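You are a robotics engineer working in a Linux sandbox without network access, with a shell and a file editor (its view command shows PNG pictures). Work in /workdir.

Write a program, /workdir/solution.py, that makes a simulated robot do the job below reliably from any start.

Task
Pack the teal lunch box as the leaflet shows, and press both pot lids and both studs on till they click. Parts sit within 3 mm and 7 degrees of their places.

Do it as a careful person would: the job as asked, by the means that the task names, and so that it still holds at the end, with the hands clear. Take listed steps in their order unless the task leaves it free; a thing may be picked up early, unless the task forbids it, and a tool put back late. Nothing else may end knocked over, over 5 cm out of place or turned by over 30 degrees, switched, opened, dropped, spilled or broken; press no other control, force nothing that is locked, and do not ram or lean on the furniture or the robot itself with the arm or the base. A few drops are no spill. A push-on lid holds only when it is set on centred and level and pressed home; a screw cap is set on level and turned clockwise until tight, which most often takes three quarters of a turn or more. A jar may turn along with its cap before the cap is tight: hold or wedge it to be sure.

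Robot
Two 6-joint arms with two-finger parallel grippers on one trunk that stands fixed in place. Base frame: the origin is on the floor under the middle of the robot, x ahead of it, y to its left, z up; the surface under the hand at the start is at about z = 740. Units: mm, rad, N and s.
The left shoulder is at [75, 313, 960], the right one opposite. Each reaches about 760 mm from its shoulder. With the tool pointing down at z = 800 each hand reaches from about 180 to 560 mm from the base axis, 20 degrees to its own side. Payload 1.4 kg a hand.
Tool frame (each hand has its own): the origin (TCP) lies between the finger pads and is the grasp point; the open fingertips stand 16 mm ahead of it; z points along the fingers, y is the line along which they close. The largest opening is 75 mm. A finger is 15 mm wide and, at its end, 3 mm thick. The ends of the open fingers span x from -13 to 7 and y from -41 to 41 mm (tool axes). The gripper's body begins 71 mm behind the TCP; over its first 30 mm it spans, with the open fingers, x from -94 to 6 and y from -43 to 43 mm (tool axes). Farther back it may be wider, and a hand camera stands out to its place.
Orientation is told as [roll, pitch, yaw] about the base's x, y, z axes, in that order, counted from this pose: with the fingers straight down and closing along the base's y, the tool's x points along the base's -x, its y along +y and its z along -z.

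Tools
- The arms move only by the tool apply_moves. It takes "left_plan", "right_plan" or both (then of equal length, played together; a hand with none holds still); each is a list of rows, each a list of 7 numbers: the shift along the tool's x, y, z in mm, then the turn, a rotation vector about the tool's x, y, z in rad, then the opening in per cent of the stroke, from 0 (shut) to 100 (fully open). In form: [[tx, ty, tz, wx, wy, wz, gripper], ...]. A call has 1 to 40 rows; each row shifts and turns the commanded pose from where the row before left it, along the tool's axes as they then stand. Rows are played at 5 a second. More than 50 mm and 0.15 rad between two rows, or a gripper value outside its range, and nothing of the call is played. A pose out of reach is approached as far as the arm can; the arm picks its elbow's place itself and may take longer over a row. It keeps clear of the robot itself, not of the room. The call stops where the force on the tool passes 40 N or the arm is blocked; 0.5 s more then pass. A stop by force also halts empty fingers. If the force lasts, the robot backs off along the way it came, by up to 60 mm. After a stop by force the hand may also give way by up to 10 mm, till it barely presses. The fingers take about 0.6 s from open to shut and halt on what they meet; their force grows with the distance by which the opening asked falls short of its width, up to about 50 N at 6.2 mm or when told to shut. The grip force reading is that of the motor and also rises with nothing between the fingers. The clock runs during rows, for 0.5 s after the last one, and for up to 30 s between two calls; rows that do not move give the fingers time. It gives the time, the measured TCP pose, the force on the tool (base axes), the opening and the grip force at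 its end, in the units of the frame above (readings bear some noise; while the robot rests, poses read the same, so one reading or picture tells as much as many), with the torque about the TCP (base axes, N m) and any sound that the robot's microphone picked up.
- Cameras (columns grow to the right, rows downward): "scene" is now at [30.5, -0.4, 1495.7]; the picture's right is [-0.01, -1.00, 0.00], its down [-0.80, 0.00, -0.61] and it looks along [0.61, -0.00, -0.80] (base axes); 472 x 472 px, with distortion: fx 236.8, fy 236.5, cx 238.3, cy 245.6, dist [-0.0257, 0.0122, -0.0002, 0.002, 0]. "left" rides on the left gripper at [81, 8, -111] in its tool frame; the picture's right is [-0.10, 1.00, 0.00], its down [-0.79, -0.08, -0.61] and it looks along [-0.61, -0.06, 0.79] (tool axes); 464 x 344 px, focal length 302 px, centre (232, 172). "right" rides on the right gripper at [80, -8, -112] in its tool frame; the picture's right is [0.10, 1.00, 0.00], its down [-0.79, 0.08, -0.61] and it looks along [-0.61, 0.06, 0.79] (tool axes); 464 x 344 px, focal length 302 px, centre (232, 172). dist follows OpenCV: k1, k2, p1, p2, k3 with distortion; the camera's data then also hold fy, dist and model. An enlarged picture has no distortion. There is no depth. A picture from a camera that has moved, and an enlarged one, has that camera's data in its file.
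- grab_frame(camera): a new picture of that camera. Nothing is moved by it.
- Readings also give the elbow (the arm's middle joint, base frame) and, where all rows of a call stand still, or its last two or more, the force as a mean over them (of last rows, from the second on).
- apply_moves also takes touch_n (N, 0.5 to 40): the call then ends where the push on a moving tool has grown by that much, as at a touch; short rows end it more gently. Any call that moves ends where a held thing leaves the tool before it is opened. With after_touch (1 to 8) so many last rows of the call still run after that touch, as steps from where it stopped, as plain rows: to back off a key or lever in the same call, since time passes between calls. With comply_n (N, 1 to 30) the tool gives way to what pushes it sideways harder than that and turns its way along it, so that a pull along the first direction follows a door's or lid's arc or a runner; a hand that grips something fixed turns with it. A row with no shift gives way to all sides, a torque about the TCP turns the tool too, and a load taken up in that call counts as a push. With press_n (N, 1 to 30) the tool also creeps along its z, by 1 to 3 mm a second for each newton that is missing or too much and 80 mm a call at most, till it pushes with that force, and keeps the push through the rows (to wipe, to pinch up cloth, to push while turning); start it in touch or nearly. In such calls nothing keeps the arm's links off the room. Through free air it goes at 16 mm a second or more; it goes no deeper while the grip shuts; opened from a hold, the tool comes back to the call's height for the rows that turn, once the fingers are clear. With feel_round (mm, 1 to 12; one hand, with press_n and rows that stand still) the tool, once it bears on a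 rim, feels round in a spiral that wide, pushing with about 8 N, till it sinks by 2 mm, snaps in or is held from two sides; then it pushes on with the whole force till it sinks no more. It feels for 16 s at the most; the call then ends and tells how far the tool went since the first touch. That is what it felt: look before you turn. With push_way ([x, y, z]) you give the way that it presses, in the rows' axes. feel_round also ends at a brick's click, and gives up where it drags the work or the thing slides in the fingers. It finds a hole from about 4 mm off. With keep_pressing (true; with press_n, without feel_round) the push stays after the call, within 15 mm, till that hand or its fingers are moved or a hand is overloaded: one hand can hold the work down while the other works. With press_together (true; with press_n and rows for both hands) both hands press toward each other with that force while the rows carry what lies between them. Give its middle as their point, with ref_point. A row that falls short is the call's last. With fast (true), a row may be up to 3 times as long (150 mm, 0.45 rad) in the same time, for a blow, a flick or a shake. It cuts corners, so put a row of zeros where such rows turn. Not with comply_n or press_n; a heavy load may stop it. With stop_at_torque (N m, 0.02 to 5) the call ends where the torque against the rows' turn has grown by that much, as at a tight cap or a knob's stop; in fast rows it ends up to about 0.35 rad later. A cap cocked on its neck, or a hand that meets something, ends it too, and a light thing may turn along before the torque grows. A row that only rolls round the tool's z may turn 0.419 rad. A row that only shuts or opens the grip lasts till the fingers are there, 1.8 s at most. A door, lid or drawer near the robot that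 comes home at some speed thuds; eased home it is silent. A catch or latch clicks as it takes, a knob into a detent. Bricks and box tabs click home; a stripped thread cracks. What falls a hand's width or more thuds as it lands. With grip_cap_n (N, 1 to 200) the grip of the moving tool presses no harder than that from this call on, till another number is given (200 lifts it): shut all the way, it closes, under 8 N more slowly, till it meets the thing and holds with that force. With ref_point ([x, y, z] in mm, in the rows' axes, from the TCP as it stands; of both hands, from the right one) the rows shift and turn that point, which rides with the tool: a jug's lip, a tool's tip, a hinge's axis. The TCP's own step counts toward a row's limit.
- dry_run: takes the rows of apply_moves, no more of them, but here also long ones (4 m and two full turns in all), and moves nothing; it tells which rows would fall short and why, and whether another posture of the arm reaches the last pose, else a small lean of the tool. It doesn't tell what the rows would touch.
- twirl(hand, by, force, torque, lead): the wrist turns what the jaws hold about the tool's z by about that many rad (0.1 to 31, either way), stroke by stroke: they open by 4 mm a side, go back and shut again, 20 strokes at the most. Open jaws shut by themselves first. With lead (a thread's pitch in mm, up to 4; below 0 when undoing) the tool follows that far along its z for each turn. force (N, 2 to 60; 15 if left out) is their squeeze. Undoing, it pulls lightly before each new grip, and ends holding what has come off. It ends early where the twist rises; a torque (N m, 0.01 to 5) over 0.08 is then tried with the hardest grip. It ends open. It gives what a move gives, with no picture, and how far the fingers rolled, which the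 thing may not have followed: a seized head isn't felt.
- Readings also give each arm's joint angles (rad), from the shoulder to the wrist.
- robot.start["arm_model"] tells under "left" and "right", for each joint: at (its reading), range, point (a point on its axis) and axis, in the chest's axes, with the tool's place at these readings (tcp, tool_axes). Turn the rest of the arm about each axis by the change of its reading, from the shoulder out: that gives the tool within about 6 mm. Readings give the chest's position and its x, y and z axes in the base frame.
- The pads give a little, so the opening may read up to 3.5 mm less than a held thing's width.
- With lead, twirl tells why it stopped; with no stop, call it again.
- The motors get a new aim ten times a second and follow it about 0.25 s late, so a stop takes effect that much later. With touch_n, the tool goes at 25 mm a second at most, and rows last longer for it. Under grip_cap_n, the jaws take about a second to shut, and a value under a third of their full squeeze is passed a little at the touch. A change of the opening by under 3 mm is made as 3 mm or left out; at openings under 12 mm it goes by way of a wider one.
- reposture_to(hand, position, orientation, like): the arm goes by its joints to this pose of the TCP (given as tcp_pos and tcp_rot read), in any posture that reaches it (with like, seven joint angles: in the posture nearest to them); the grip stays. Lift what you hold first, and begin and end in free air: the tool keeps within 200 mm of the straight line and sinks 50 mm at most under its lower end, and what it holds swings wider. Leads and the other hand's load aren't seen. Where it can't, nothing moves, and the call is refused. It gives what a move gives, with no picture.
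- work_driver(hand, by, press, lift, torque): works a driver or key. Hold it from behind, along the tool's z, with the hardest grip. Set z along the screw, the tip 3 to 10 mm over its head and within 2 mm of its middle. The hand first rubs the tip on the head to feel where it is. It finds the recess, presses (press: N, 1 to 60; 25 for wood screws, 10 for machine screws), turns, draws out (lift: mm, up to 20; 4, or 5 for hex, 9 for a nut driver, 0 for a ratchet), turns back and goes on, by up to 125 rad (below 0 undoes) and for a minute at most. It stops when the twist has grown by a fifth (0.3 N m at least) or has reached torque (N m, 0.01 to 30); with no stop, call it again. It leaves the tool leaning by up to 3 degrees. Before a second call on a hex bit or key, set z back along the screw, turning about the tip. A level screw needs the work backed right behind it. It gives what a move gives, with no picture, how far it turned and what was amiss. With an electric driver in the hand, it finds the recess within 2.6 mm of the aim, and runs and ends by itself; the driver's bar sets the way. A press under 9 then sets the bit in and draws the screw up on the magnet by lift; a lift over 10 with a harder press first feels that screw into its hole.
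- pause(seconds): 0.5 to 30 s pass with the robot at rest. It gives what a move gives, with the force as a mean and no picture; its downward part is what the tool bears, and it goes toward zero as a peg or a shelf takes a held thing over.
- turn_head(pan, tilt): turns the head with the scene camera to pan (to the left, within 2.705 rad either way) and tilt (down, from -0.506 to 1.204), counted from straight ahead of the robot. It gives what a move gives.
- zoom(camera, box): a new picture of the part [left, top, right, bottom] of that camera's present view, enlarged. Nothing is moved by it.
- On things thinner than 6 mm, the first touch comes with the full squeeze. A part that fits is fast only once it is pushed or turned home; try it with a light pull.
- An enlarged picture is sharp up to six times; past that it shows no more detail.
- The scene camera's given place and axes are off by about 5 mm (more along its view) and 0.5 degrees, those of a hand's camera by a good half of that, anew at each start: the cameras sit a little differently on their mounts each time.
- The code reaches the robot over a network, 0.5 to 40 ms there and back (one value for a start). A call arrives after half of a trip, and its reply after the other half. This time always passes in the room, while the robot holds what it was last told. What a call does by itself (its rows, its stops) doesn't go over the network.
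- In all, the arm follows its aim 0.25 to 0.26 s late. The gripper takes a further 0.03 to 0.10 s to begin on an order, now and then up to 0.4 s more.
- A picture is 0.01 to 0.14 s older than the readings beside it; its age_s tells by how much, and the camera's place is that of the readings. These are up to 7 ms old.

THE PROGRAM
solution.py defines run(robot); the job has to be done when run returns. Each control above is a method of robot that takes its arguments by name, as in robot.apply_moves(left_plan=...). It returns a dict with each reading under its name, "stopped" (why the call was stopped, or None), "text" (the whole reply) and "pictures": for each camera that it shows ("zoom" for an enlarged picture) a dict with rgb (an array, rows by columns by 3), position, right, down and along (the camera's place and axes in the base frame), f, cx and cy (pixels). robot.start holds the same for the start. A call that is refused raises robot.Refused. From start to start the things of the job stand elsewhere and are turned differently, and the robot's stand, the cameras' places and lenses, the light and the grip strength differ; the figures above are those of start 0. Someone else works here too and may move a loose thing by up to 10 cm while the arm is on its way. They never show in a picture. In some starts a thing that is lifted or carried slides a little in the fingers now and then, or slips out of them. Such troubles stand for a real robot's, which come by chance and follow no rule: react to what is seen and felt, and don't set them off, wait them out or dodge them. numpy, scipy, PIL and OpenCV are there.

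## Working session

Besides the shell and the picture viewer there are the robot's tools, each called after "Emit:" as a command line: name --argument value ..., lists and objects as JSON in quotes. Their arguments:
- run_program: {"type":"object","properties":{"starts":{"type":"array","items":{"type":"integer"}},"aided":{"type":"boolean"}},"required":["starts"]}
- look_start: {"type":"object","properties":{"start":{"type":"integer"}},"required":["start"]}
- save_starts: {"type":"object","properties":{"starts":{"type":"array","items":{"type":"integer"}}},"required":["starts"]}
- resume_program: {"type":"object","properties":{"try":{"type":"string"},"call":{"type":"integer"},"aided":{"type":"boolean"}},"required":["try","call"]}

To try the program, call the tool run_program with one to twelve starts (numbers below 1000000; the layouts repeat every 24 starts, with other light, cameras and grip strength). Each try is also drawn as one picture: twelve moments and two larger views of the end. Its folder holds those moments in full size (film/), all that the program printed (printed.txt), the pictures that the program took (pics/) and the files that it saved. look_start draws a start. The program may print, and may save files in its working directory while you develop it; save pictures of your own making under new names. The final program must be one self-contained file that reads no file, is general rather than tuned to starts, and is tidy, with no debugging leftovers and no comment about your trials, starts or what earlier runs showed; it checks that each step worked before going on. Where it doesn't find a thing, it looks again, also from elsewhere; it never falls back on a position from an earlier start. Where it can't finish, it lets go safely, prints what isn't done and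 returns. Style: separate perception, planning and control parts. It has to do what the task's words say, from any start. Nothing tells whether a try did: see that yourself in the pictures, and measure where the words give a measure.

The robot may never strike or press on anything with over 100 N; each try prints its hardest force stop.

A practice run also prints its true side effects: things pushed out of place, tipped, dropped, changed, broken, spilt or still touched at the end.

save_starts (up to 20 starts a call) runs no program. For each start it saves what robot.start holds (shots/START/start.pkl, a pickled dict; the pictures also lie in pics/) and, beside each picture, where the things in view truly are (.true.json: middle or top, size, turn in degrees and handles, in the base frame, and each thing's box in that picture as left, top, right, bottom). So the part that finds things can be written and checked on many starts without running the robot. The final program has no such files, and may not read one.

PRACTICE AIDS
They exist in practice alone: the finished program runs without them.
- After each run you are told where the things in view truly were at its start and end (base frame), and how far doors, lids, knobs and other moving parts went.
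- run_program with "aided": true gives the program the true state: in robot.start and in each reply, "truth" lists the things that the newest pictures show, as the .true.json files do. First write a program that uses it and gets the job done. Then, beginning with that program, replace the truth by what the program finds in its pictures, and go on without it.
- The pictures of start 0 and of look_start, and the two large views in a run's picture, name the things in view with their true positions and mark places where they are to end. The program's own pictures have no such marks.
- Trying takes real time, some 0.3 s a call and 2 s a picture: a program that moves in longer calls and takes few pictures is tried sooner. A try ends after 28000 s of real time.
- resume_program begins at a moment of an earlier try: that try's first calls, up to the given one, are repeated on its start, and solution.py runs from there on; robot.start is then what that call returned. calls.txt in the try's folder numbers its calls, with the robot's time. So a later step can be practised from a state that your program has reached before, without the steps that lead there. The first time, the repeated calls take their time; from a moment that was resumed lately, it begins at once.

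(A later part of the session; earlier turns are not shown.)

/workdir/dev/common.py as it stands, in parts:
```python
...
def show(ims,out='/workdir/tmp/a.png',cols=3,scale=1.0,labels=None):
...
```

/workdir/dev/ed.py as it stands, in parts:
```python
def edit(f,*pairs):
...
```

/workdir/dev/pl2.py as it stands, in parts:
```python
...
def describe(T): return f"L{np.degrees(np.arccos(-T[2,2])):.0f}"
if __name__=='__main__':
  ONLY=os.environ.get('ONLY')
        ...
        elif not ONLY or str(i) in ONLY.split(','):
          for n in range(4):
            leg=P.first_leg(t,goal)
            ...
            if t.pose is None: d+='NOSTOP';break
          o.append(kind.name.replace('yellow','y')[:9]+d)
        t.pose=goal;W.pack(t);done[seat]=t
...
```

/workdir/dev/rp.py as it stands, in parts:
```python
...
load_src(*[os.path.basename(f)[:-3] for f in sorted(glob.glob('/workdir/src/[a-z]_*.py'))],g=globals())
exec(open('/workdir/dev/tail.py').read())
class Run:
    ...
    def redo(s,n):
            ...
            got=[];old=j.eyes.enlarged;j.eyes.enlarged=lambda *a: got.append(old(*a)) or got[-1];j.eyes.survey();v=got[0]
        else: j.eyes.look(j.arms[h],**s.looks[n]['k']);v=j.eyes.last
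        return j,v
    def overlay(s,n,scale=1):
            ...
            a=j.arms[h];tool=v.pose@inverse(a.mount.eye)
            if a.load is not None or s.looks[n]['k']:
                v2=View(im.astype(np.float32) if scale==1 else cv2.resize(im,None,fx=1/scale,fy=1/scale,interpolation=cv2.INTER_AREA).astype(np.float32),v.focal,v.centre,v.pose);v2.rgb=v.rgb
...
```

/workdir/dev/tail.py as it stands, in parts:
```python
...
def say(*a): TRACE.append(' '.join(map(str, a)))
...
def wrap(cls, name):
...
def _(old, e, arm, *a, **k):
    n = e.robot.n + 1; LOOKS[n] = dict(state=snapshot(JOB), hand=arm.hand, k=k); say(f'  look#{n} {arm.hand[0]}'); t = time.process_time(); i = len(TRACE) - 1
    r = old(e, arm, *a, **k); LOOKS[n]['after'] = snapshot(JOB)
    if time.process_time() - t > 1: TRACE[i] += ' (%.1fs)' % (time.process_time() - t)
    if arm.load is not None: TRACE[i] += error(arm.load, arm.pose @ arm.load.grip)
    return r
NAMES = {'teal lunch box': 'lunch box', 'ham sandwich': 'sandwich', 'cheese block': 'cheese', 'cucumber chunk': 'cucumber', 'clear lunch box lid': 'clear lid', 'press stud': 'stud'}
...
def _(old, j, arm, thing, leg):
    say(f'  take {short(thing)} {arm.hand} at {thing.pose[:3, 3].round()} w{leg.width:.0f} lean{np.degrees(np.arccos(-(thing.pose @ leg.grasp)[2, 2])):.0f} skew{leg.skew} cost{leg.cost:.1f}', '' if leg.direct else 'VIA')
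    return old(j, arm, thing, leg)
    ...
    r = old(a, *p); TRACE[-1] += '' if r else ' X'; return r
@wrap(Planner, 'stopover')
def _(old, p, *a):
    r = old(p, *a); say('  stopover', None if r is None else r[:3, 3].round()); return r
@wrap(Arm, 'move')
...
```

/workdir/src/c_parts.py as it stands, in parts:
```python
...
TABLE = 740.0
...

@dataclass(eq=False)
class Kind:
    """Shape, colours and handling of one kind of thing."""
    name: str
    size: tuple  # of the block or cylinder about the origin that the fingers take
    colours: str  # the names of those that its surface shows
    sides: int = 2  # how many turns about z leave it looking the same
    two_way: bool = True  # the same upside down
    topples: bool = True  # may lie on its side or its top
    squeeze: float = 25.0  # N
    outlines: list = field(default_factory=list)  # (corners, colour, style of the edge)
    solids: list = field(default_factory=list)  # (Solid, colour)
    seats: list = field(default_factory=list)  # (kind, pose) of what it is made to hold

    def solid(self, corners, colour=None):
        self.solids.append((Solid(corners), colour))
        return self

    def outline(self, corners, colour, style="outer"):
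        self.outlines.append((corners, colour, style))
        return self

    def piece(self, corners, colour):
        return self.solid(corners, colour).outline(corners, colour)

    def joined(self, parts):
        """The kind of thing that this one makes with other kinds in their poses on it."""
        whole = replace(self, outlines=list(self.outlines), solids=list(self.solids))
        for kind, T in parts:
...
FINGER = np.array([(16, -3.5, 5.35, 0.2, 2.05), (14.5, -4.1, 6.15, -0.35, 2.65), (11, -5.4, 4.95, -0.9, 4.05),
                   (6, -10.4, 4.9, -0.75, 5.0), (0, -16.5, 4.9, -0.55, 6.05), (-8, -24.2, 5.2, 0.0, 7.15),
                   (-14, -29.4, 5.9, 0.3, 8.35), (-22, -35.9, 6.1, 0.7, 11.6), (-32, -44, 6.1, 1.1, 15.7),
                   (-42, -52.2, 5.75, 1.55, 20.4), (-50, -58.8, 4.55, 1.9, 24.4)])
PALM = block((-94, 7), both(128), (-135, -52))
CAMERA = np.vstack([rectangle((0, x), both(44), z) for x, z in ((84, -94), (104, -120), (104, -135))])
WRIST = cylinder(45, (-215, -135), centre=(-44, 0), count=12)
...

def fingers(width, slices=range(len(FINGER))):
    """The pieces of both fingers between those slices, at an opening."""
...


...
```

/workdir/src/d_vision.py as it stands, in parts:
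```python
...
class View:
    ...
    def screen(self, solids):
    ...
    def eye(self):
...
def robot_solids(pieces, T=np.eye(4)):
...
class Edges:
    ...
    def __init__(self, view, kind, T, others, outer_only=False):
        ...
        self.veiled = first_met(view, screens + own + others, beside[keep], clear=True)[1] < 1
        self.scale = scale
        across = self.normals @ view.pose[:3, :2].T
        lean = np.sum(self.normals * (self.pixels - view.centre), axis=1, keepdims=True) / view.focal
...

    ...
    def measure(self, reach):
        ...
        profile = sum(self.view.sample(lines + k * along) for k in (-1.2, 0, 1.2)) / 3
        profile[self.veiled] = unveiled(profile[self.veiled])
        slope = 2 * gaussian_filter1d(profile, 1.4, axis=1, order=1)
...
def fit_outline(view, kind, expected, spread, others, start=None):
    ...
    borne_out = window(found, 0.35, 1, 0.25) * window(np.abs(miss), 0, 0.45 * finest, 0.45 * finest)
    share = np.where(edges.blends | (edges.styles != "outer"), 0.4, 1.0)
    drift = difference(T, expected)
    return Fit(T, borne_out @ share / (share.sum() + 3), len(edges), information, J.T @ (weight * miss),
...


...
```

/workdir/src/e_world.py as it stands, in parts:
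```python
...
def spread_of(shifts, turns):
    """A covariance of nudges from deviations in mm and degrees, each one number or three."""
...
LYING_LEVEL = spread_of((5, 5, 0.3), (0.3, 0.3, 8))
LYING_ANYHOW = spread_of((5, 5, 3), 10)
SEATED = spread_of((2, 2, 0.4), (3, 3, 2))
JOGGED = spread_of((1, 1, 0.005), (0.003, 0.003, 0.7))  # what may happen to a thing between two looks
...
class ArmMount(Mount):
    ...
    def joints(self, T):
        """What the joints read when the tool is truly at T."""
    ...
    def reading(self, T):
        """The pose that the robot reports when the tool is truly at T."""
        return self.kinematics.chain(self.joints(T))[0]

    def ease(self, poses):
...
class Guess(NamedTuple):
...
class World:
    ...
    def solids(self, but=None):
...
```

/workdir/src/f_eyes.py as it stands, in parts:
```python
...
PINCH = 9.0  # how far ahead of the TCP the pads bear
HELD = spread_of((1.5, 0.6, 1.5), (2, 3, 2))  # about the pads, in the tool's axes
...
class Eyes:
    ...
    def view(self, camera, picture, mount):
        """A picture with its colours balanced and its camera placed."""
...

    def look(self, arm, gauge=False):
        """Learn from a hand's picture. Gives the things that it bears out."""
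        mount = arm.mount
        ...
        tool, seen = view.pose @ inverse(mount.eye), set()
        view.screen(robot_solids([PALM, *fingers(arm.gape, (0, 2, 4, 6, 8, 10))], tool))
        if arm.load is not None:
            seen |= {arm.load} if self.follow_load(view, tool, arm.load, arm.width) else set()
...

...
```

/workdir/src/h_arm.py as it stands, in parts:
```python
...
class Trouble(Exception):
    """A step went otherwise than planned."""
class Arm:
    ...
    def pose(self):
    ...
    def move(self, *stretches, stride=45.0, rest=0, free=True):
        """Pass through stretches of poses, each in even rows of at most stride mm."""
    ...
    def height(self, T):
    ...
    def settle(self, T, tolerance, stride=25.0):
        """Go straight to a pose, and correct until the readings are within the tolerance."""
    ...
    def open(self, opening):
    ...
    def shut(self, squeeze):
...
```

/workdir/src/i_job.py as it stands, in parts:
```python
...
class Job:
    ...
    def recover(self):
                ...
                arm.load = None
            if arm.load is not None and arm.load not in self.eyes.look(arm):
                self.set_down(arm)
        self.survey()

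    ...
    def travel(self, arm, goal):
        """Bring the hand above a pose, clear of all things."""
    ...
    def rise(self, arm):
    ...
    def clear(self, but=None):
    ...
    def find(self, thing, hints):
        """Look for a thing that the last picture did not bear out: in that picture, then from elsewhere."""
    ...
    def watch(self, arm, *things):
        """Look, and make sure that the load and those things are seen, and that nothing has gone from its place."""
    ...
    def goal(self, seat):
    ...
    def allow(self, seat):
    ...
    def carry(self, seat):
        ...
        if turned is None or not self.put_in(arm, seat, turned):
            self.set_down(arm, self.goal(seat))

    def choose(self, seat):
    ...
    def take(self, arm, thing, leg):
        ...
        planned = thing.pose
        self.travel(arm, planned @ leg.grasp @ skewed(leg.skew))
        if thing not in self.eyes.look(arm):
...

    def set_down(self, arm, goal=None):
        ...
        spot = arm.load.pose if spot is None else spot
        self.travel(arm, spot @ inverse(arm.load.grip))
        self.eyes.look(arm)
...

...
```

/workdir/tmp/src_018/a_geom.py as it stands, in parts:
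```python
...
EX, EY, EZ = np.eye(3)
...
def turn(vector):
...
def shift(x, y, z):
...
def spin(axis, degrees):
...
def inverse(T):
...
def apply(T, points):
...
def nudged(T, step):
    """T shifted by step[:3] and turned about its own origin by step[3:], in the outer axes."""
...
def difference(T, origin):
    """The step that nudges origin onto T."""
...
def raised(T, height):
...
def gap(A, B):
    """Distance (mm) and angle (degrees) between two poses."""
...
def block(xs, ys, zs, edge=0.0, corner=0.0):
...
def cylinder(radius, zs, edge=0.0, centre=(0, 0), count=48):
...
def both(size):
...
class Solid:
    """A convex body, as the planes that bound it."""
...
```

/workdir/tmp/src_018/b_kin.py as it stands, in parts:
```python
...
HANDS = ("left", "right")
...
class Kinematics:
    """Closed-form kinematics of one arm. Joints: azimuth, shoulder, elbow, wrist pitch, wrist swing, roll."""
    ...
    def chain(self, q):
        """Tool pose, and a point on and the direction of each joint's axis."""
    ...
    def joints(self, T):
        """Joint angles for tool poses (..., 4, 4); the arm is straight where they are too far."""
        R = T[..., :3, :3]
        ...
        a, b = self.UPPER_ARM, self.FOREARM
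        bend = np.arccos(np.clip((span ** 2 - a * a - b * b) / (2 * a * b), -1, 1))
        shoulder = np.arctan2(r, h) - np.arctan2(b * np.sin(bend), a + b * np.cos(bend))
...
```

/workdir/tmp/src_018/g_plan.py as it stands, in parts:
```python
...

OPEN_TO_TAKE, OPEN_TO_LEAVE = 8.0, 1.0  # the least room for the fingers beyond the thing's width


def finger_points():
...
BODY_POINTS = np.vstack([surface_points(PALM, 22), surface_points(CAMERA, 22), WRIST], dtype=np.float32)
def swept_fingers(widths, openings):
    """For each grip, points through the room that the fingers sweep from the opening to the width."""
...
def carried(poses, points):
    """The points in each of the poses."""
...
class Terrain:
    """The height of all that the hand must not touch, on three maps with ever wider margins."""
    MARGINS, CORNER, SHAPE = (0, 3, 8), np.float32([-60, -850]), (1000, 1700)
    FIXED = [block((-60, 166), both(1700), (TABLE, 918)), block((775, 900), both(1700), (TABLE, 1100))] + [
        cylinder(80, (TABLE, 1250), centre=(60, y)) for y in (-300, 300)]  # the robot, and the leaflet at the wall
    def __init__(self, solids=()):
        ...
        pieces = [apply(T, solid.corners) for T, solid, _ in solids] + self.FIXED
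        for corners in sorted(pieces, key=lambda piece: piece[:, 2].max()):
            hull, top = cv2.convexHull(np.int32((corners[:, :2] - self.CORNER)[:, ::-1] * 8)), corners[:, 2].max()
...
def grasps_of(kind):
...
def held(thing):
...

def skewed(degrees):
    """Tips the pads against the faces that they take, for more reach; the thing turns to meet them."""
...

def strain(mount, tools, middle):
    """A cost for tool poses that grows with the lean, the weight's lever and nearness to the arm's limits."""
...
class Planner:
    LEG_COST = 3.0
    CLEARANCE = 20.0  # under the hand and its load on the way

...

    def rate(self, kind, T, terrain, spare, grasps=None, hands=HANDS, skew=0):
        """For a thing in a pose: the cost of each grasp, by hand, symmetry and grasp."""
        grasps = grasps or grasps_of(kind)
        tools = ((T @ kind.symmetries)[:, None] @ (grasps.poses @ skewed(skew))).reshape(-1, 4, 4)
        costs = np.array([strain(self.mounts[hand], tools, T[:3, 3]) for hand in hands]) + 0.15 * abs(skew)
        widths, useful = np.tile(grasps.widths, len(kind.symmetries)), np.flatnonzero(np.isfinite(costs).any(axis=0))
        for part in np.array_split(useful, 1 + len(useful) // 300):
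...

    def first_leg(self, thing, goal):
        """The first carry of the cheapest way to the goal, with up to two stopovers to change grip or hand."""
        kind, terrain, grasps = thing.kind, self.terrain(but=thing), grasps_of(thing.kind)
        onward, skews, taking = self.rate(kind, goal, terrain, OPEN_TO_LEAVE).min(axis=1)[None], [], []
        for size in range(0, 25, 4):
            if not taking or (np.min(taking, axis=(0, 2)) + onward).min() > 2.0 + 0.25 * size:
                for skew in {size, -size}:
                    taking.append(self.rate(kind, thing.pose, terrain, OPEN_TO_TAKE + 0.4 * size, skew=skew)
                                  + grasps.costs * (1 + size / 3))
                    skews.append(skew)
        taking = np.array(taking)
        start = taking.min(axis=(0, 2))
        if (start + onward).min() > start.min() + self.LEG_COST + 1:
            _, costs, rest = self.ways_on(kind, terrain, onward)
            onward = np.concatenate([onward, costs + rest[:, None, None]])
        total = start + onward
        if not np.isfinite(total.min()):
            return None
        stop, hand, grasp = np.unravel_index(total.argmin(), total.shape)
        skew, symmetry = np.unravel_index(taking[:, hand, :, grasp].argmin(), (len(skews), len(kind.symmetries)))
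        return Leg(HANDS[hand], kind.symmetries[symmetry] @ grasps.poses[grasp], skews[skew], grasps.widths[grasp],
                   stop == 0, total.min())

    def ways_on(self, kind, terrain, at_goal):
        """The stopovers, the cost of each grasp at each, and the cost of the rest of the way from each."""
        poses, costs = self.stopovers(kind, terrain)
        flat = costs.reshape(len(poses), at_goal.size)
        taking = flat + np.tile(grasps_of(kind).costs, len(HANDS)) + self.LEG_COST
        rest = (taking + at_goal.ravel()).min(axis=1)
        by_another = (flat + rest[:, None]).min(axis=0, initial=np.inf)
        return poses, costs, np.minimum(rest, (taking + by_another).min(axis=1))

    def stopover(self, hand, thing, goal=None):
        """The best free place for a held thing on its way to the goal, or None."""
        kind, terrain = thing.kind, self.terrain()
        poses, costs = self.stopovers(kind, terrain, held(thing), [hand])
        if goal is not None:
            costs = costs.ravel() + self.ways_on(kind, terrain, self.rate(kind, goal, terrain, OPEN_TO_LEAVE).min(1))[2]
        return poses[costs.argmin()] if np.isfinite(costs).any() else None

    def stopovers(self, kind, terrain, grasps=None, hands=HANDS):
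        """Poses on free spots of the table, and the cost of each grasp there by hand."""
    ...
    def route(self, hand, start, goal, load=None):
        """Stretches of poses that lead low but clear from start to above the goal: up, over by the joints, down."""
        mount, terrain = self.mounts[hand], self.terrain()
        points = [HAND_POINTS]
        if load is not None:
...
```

View /workdir/tmp/a.png

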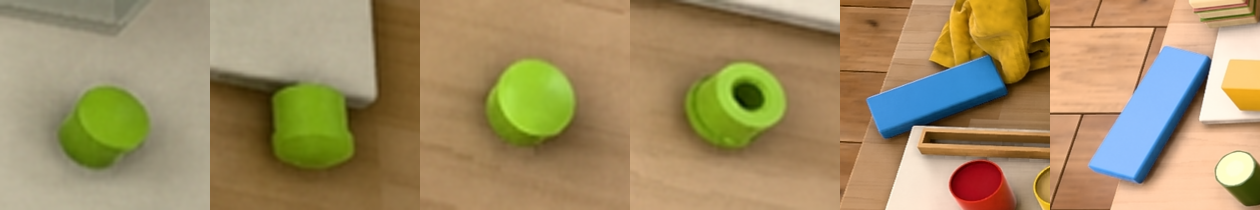

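```bash
cd /workdir && python3 - <<'E'
exec(open('dev/ed.py').read())
edit('src/b_kin.py',
('''/ (2 * a * b), -1, 1))''','''/ (2 * a * b), -1, 0.985))'''),
('''the arm is straight where they are too far''','''the arm is nearly straight where they are too far'''))
edit('src/e_world.py',
('''        """The pose that the robot reports when the tool is truly at T."""
        return self.kinematics.chain(self.joints(T))[0]''',
'''        """The pose that the robot reports when the tool is truly at T, or as near to it as the joints allow."""
        return self.kinematics.chain(self.joints(T).clip(Kinematics.LOW + 0.02, Kinematics.HIGH - 0.02))[0]'''),
('''SEATED = spread_of''','''OFFERED = spread_of(4, 2)
SEATED = spread_of'''))
edit('src/d_vision.py',
('''        profile[self.veiled] = unveiled''','''        self.unlit = profile[:, len(steps) // 2 - 6:len(steps) // 2 + 7].max(axis=(1, 2)) < 50
        profile[self.veiled] = unveiled'''),
('''    share = np.where(edges.blends | (edges.styles != "outer"), 0.4, 1.0)
''','''    share = np.where(edges.unlit, 0.15, np.where(edges.blends | (edges.styles != "outer"), 0.4, 1.0))
'''),
('''        self.scale = scale
''','''        self.scale, self.unlit = scale, None  # unlit: too dark to tell, once it is measured
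'''))
edit('src/c_parts.py',
('''def fingers(width, slices=range(len(FINGER))):''','''def fingers(width, slices=(0, 2, 4, 6, 8, 10)):'''))
edit('src/f_eyes.py',
('''    def look(self, arm, gauge=False):
        """Learn from a hand's picture. Gives the things that it bears out."""''',
'''    def look(self, arm, gauge=False, partner=None):
        """Learn from a hand's picture, in which a partner's hand may show. Gives the things that it bears out."""'''),
('''        view.screen(robot_solids([PALM, *fingers(arm.gape, (0, 2, 4, 6, 8, 10))], tool))
''','''        view.screen(robot_solids([PALM, *fingers(arm.gape)], tool))
        if partner is not None:
            view.screen(robot_solids([PALM, CAMERA, *fingers(partner.gape)], partner.pose))
'''))
edit('src/g_plan.py',
(('''    FIXED = [block''','''        for corners in sorted'''),'''    BOUNDS = [block((-60, 166), both(1700), (TABLE, 918)), block((775, 900), both(1700), (TABLE, 1100))]  # robot, wall
    COLUMNS = [cylinder(80, (TABLE, 1250), centre=(60, y)) for y in (-300, 300)]  # the arms' bases

    def __init__(self, solids=(), columns=True):
        self.maps = np.full((len(self.MARGINS), *self.SHAPE), TABLE, np.float32)
        pieces = [apply(T, solid.corners) for T, solid, _ in solids] + self.BOUNDS + self.COLUMNS * columns
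'''),
('''        mount, terrain = self.mounts[hand], self.terrain()
        points = [HAND''','''        mount, terrain = self.mounts[hand], Terrain(self.world.solids(), columns=False)
        points = [HAND'''),
(('''def skewed(degrees):''','''def strain('''),'''def askew(tools, skew, swing):
    """Tool poses turned about the pads for more reach, so that these meet a thing's faces at an angle.

    Skew tips the pads, and the thing will tip to meet them; swing turns them about the upright.
    """
    pads = tools @ shift(0, 0, PINCH) @ spin(EX, skew)
    pads[..., :3, :3] = turn(EZ * np.radians(swing)) @ pads[..., :3, :3]
    return pads @ shift(0, 0, -PINCH)


def tipped(thing, tool, grip):
    """The tool shifted so that a thing in skewed pads can tip over its foot to meet them."""
    pinch = apply(tool, PINCH * EZ)
    foot = np.r_[pinch[:2], apply(thing.pose, thing.kind.corners)[:, 2].min()]
    return shift(*(foot - apply(tool @ grip @ inverse(thing.pose), foot)) * (1, 1, 0)) @ tool


def room_between(width, tools, widths):
    """The room left between a hand at an opening and the other hand, in each of its poses in the first one's axes."""
    tips = carried(tools, swept_fingers(widths, widths + PASSING + 2)[:, ::2])
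    body, room = carried(tools, BODY_POINTS), np.full(len(tools), np.inf)
    pieces = [np.vstack(pair) for pair in zip(fingers(width), fingers(width + PASSING))]
    for solid, margin in [(Solid(piece), 0) for piece in pieces] + [(Solid(piece), 12) for piece in (PALM, CAMERA, WRIST)]:
        room = np.min([room, solid.distance(tips).min(axis=1) - margin, solid.distance(body).min(axis=1) - 12], axis=0)
    return room


'''),
('''for the fingers beyond the thing's width
''','''for the fingers beyond the thing's width
PASSING, BACK_OFF = 12.0, 100.0  # when a thing changes hands: the same room, and how far a hand draws back
'''),
(('''@dataclass(eq=False)
class Leg:''','''    CLEARANCE'''),'''@dataclass(eq=False)
class Leg:
    """One carry: the hand, its pose in the thing's axes, and whether it goes right to the goal."""
    hand: str
    grasp: np.ndarray
    width: float
    cost: float
    direct: bool = False
    skew: float = 0.0
    swing: float = 0.0
    offer: np.ndarray = None  # the pose of the other tool, if that hands the thing over

    @property
    def spare(self):
        return 0.4 * abs(self.skew) + 0.6 * abs(self.swing)

    def tool(self, T):
        """Where the tool takes the thing in that pose."""
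        return askew(T @ self.grasp, self.skew, self.swing)


class Planner:
    LEG_COST, HANDOVER_COST = 3.0, 8.0
    SLANTS = [(0, 0)] + [(way * size, 0) for size in range(4, 25, 4) for way in (-1, 1)] + [
        (skew * way, swing * other) for skew, swing in ((0, 20), (0, 30), (8, 30)) for way in (-1, 1)[:1 + (skew > 0)]
        for other in (-1, 1)]  # skew and swing, from the best to the worst
    OFFERS = np.array([pose(R) for R in Rotation.random(3000, random_state=0).as_matrix()])
'''),
('''hands=HANDS, skew=0):''','''hands=HANDS, slant=(0, 0)):'''),
('''        tools = ((T @ kind.symmetries)[:, None] @ (grasps.poses @ skewed(skew))).reshape(-1, 4, 4)
        costs = np.array([strain(self.mounts[hand], tools, T[:3, 3]) for hand in hands]) + 0.15 * abs(skew)
''','''        tools = askew(((T @ kind.symmetries)[:, None] @ grasps.poses).reshape(-1, 4, 4), *slant)
        costs = np.array([strain(self.mounts[hand], tools, T[:3, 3]) for hand in hands])
'''),
(('''    def first_leg(''','''    def stopovers('''),'''    def first_leg(self, thing, goal):
        """The first carry of the cheapest way to the goal, with changes of grip on the table or in the air."""
        kind, terrain, grasps = thing.kind, self.terrain(but=thing), grasps_of(thing.kind)
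        direct, slants, taking = self.rate(kind, goal, terrain, OPEN_TO_LEAVE).min(axis=1), [], []
        for skew, swing in self.SLANTS:
            size, toll = abs(skew) + abs(swing), 0.15 * abs(skew) + 0.4 * abs(swing)
            if not taking or (np.min(taking, axis=(0, 2)) + direct).min() > 2.0 + 0.1 * size + toll:
                costs = self.rate(kind, thing.pose, terrain, OPEN_TO_TAKE + 0.4 * size, slant=(skew, swing))
                taking.append(costs + grasps.costs * (1 + size / 3) + toll)
                slants.append((skew, swing))
        taking = np.array(taking)
        start = taking.min(axis=(0, 2))
        total = start + direct
        if total.min() > start.min() + self.LEG_COST + 1:
            onward = self.ways_on(kind, terrain, direct)[0]
            total = start + onward
            for hand, grasp in np.array(np.unravel_index(start.argsort(axis=None)[:40], start.shape)).T:
                passed = self.handover(HANDS[hand], kind, grasps.poses[grasp], grasps.widths[grasp], onward,
                                       total.min() - start[hand, grasp] if np.isfinite(start[hand, grasp]) else 0)
                if passed is not None:
                    total[hand, grasp] = start[hand, grasp] + passed.cost
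        if not np.isfinite(total.min()):
            return None
        hand, grasp = np.unravel_index(total.argmin(), total.shape)
        slant, symmetry = np.unravel_index(taking[:, hand, :, grasp].argmin(), (len(slants), len(kind.symmetries)))
        return Leg(HANDS[hand], kind.symmetries[symmetry] @ grasps.poses[grasp], grasps.widths[grasp], total.min(),
                   total.min() >= (start + direct)[hand, grasp], *slants[slant])

    def ways_on(self, kind, terrain, direct):
        """The cost of the rest of the way, with up to two stopovers: for each hand and grasp, and from each stopover."""
        poses, costs = self.stopovers(kind, terrain)
        flat = costs.reshape(len(poses), direct.size)
        taking = flat + np.tile(grasps_of(kind).costs, len(HANDS)) + self.LEG_COST
        onward = direct.ravel()
        for _ in range(2):
            rest = (taking + onward).min(axis=1)
            onward = np.minimum(onward, (flat + rest[:, None]).min(axis=0, initial=np.inf))
        return onward.reshape(direct.shape), rest

    def change_of_grip(self, hand, thing, goal):
        """The best way on for a held thing: a free spot to put it on, and a handover if that is better. Or None."""
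        kind, terrain = thing.kind, self.terrain()
        onward, rest = self.ways_on(kind, terrain, self.rate(kind, goal, terrain, OPEN_TO_LEAVE).min(axis=1))
        poses, costs = self.stopovers(kind, terrain, held(thing), [hand])
        costs = costs.ravel() + np.minimum(rest, 100)
        best = costs.min(initial=np.inf)
        return (poses[costs.argmin()] if np.isfinite(best) else None,
                self.handover(hand, kind, inverse(thing.grip), thing.width, onward, best))

    def handover(self, hand, kind, grasp, width, onward, limit):
        """The best leg that begins with the other hand taking a thing from this one, if it costs less than the limit."""
        taker, grasps, best = 1 - HANDS.index(hand), grasps_of(kind), None
        tools = (inverse(grasp) @ kind.symmetries)[:, None] @ grasps.poses
        costs = np.where(tools[..., 2, 2] < -0.15, self.HANDOVER_COST + grasps.costs + onward[taker], np.inf)
        order = np.array(np.unravel_index(costs.argsort(axis=None), costs.shape))[:, :(costs < limit).sum()]
        for symmetries, picks in np.array_split(order[:, :1200], 8, axis=1) if kind.topples else ():
            if len(picks) and costs[symmetries[0], picks[0]] < limit:
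                room = room_between(width, tools[symmetries, picks], grasps.widths[picks])
                rated = np.where(room > 2.5, costs[symmetries, picks] + 0.25 * np.clip(10 - room, 0, 10), np.inf)
                for k in rated.argsort()[:8]:
                    if rated[k] < limit and (offer := self.offer(hand, tools[symmetries[k], picks[k]])) is not None:
                        best, limit = Leg(HANDS[taker], kind.symmetries[symmetries[k]] @ grasps.poses[picks[k]],
                                          grasps.widths[picks[k]], rated[k], offer=offer), rated[k]
        return best

    def offer(self, hand, other):
        """A pose of a tool in free air for which the other tool can be at that pose from it; or None."""
        giving = shift(400, 0, 970) @ self.OFFERS
        worth = np.full(len(giving), np.inf)
        for name, tools in zip((hand, HANDS[1 - HANDS.index(hand)]), (giving, giving @ other)):
            mount, inward = self.mounts[name], tools[:, 1, 2] * (-1 if name == "left" else 1)
            worth = np.min([worth, mount.ease(tools), mount.ease(tools @ shift(0, 0, -BACK_OFF)), 3 * (inward - 0.4),
                            3 * (0.45 - tools[:, 2, 2])], axis=0)
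        return giving[worth.argmax()] if worth.max() > 0.3 else None

'''),
)
edit('src/i_job.py',
('''            if arm.load is not None and arm.load not in self.eyes.look(arm):
                self.set_down(arm)''','''            if arm.load is not None and arm.load not in self.eyes.look(arm):
                self.put_aside(arm)'''),
('''            if arm.load is not None:
                self.set_down(arm)''','''            if arm.load is not None:
                self.put_aside(arm)'''),
('''            self.set_down(arm, self.goal(seat))
''','''            spot, handover = self.planner.change_of_grip(arm.hand, arm.load, self.goal(seat))
            if handover is None:
                self.set_down(arm, spot)
            else:
                self.hand_over(arm, handover)
'''),
(('''        self.travel(arm, planned @ leg.grasp @''','''        self.travel(arm, spot @'''),'''        self.travel(arm, leg.tool(planned))
        if thing not in self.eyes.look(arm):
            self.find(thing, [Guess(planned, LYING_LEVEL, 0.15)])
            return False
        if self.eyes.missed or max(gap(thing.pose, planned)) > 10:
            return False
        target = leg.tool(thing.pose)
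        arm.opening = self.planner.opening(target, leg.width + leg.spare, thing)
        arm.settle(within_reach(arm.mount, raised(target, arm.height(target) - 8)), 2.0)
        self.seize(arm, thing, leg)
        up = (arm.pose @ thing.grip @ inverse(thing.pose))[:3, 2]
        arm.move([shift(*12 * up) @ arm.pose], stride=6)
        self.rise(arm)
        self.watch(arm)
        return True

    def seize(self, arm, thing, leg):
        """From just short of a thing, bring the fingers about it and shut them."""
        target = leg.tool(thing.pose)
        arm.move([target], stride=12)
        arm.settle(target, 1.5)
        lag = nudged(np.eye(4), difference(inverse(target) @ arm.pose, np.eye(4)) * (1, 0, 1, 0, 1, 0))
        arm.shut(thing.kind.squeeze)
        swing = leg.swing * np.clip((arm.width + 1.5 - leg.width) / (leg.spare + 1e-6), 0, 1)  # as much as is left
        grip = inverse(askew(thing.pose @ leg.grasp, 0, swing) @ lag) @ thing.pose
        if leg.skew:
            arm.move([tipped(thing, arm.pose, grip)], stride=4, free=False)
        if not leg.width - (15 if thing.kind.soft else 5.5) < arm.width < leg.width + 3 + leg.spare:
            raise Trouble(f"the fingers did not close on the {thing}")
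        thing.grip, thing.spread, thing.width, arm.load = grip, HELD, leg.width, thing

    def hand_over(self, giver, leg):
        """Pass the load to the other hand, in the air."""
        thing, taker = giver.load, self.arms[leg.hand]
        self.travel(giver, leg.offer)
        self.watch(giver)
        grip = thing.grip
        self.travel(taker, giver.pose @ grip @ leg.grasp @ shift(0, 0, -BACK_OFF))
        thing.pose, thing.spread, thing.grip = giver.pose @ grip, OFFERED, None
        try:
            for distance in (55, 25):
                taker.settle(thing.pose @ leg.grasp @ shift(0, 0, -distance), 2.0)
                if thing not in self.eyes.look(taker, partner=giver):
                    raise Trouble(f"the {thing} is not seen by the hand that is to take it")
            taker.open(leg.width + PASSING + 2)
            self.seize(taker, thing, leg)
        finally:
            keeper, other = (giver, taker) if taker.load is None else (taker, giver)
            if keeper is giver:
                thing.grip, thing.spread = grip, HELD
            other.load = None
            other.open(max(other.opening, other.width + PASSING))
            other.move([other.pose @ shift(0, 0, -BACK_OFF)], stride=12)
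        self.clear(but=taker)
        self.watch(taker)

    def put_aside(self, arm):
        self.set_down(arm, self.planner.change_of_grip(arm.hand, arm.load, arm.load.pose)[0])

    def set_down(self, arm, spot):
        """Put the load on a free spot of the table; with none, back where it was taken."""
        spot = None if spot is None else self.planner.put_down(arm.hand, arm.load, spot)
        spot = arm.load.pose if spot is None else spot
'''),
)
edit('dev/tail.py',
('''skew{leg.skew} cost''','''skew{leg.skew}/{leg.swing} cost'''),
('''@wrap(Planner, 'stopover')
def _(old, p, *a):
    r = old(p, *a); say('  stopover', None if r is None else r[:3, 3].round()); return r''','''@wrap(Planner, 'change_of_grip')
def _(old, p, *a):
    r = old(p, *a); say('  stopover', None if r[0] is None else r[0][:3, 3].round(), '' if r[1] is None else f'HANDOVER w{r[1].width:.0f} cost{r[1].cost:.1f}'); return r'''),
('''hand=arm.hand, k=k); say''','''hand=arm.hand, k={x: getattr(y, 'hand', y) for x, y in k.items()}); say'''),
)
edit('dev/rp.py',('''j.eyes.look(j.arms[h],**s.looks[n]['k'])''','''j.eyes.look(j.arms[h],**{x:j.arms.get(y,y) for x,y in s.looks[n]['k'].items()})'''),
('''a.load is not None or s.looks[n]['k']:''','''a.load is not None or s.looks[n]['k'].get('gauge'):'''))
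edit('dev/pl2.py',
(('''          for n in range(4):''','''          o.append(kind'''),'''          d=plan(W,P,t,goal)
'''),
('''if __name__''','''def plan(W,P,t,goal):
    d='';leg=None
    for n in range(5):
        leg=leg or P.first_leg(t,goal)
        if leg is None: return d+f' NONE at {t.pose[:3,3].round()} up{t.pose[2,:3].round(1)}'
        d+=f" {leg.hand[0]}{leg.cost:.1f} w{leg.width:.0f} {describe(t.pose@leg.grasp)}"+(f's{leg.skew}/{leg.swing}' if leg.spare else '')
        if os.environ.get('ONLY'): d+=f' p{apply(leg.grasp,PINCH*EZ).round()}'
        t.grip=inverse(leg.grasp);t.width=leg.width
        if leg.direct or leg.offer is not None:
            g=P.put_down(leg.hand,t,goal)
            if g is not None: t.grip=None;return d+' @'+describe(g@leg.grasp)
        spot,leg=P.change_of_grip(leg.hand,t,goal)
        if leg is not None: t.pose=leg.offer@t.grip;d+=f' >>HAND({describe(leg.offer)})'
        elif spot is None: t.grip=None;return d+'NOSTOP'
        else: t.pose=spot;d+='>'
        t.grip=None
    return d+' NOEND'
if __name__'''))
E
cd dev; export OMP_NUM_THREADS=1 OPENBLAS_NUM_THREADS=1; (python3 pl2.py 0 2 4 6 8 10 > ../tmp/o1.txt 2>&1 &  python3 pl2.py 1 3 5 7 9 11 > ../tmp/o2.txt 2>&1; wait); cat ../tmp/o1.txt ../tmp/o2.txt
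```

```text
== 0 2 s: ice pack l6.5 w15 L37s12/0 @L38
== 2 2 s: ice pack l9.1 w15 L37s24/0 @L38; stud l13.1 w20 L45s16/0> l1.1 w20 L8 @L8
== 4 3 s: ice pack l8.3 w15 L45s16/0 @L45; cheese l7.4 w44 L30> l3.4 w48 L38 @L52; stud r4.6 w20 L0> l0.9 w20 L0 @L0
== 6 3 s: ice pack l8.2 w15 L22s20/0 @L22; cheese l4.4 w48 L15> l1.0 w48 L0 @L0
== 8 4 s: sandwich l5.7 w52 L38> l1.9 w52 L0 @L0; stud r12.2 w20 L0 >>HAND(L89) l11.6 w20 L73 @L22
== 10 1 s: stud r4.6 w20 L0> l0.9 w20 L0 @L0
== 1 3 s: cheese l6.2 w32 L52> l1.7 w48 L15 @L15
== 3 1 s: 
== 5 2 s: ice pack NONE at [689. 460. 749.] up[-0.   1.   0.1]; cucumber l4.9 w35 L34> l0.5 w35 L22 @L23; stud r4.6 w20 L0> l0.9 w20 L0 @L0
== 7 2 s: ice pack l7.4 w15 L45s12/0 @L45; stud r14.3 w20 L38s-20/0> l0.9 w20 L0 @L0
== 9 2 s: ice pack l11.0 w50 L23 >>HAND(L76) r10.0 w15 L41 @L30
== 11 2 s: ice pack l6.6 w15 L37s12/0 @L38; cheese r3.6 w48 L37s4/0 @L38; stud r4.6 w20 L0> l0.9 w20 L0 @L0
```

```bash
cd /workdir; wc -l src/* dev/*.py; ls runs | tail -20
```

```text
    14 src/_head.py
   134 src/a_geom.py
    65 src/b_kin.py
   253 src/c_parts.py
   332 src/d_vision.py
   339 src/e_world.py
   148 src/f_eyes.py
   402 src/g_plan.py
   156 src/h_arm.py
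   325 src/i_job.py
    48 dev/ba.py
    43 dev/base0.py
    43 dev/base1.py
    42 dev/boxfit.py
    30 dev/boxfit2.py
    16 dev/boxfit3.py
    29 dev/col1.py
    27 dev/col2.py
    36 dev/common.py
    23 dev/crops.py
    15 dev/dbg.py
    32 dev/dry.py
     8 dev/e1.py
     4 dev/e10.py
    19 dev/e2.py
     7 dev/e3.py
     7 dev/e4.py
     8 dev/e5.py
    20 dev/e6.py
    12 dev/e7.py
    13 dev/e8.py
    15 dev/e9.py
     6 dev/ed.py
    16 dev/ex12.py
    15 dev/ex12b.py
    57 dev/finger.py
    45 dev/finger2.py
    11 dev/hs.py
    18 dev/hv.py
    17 dev/jn.py
    13 dev/jn2.py
    31 dev/kin.py
    31 dev/kinfit.py
    21 dev/kinfit2.py
    40 dev/kinfit3.py
     4 dev/leaf.py
    26 dev/pf1.py
    42 dev/pf2.py
    13 dev/pf3.py
    48 dev/pfit.py
    38 dev/pl1.py
    44 dev/pl2.py
    41 dev/rp.py
    29 dev/sv1.py
    13 dev/t1.py
   177 dev/tail.py
   103 dev/vis0.py
    51 dev/x9.py
  3615 total
008_start9
009_start0
010_start0
011_start0
011_start3
012_start0
013_start0
013_start1
014_start0
014_start7
015_start0
015_start1
016_start0
016_start1
017_start1
017_start3
018_start1
018_start3
019_start2
019_start4
```

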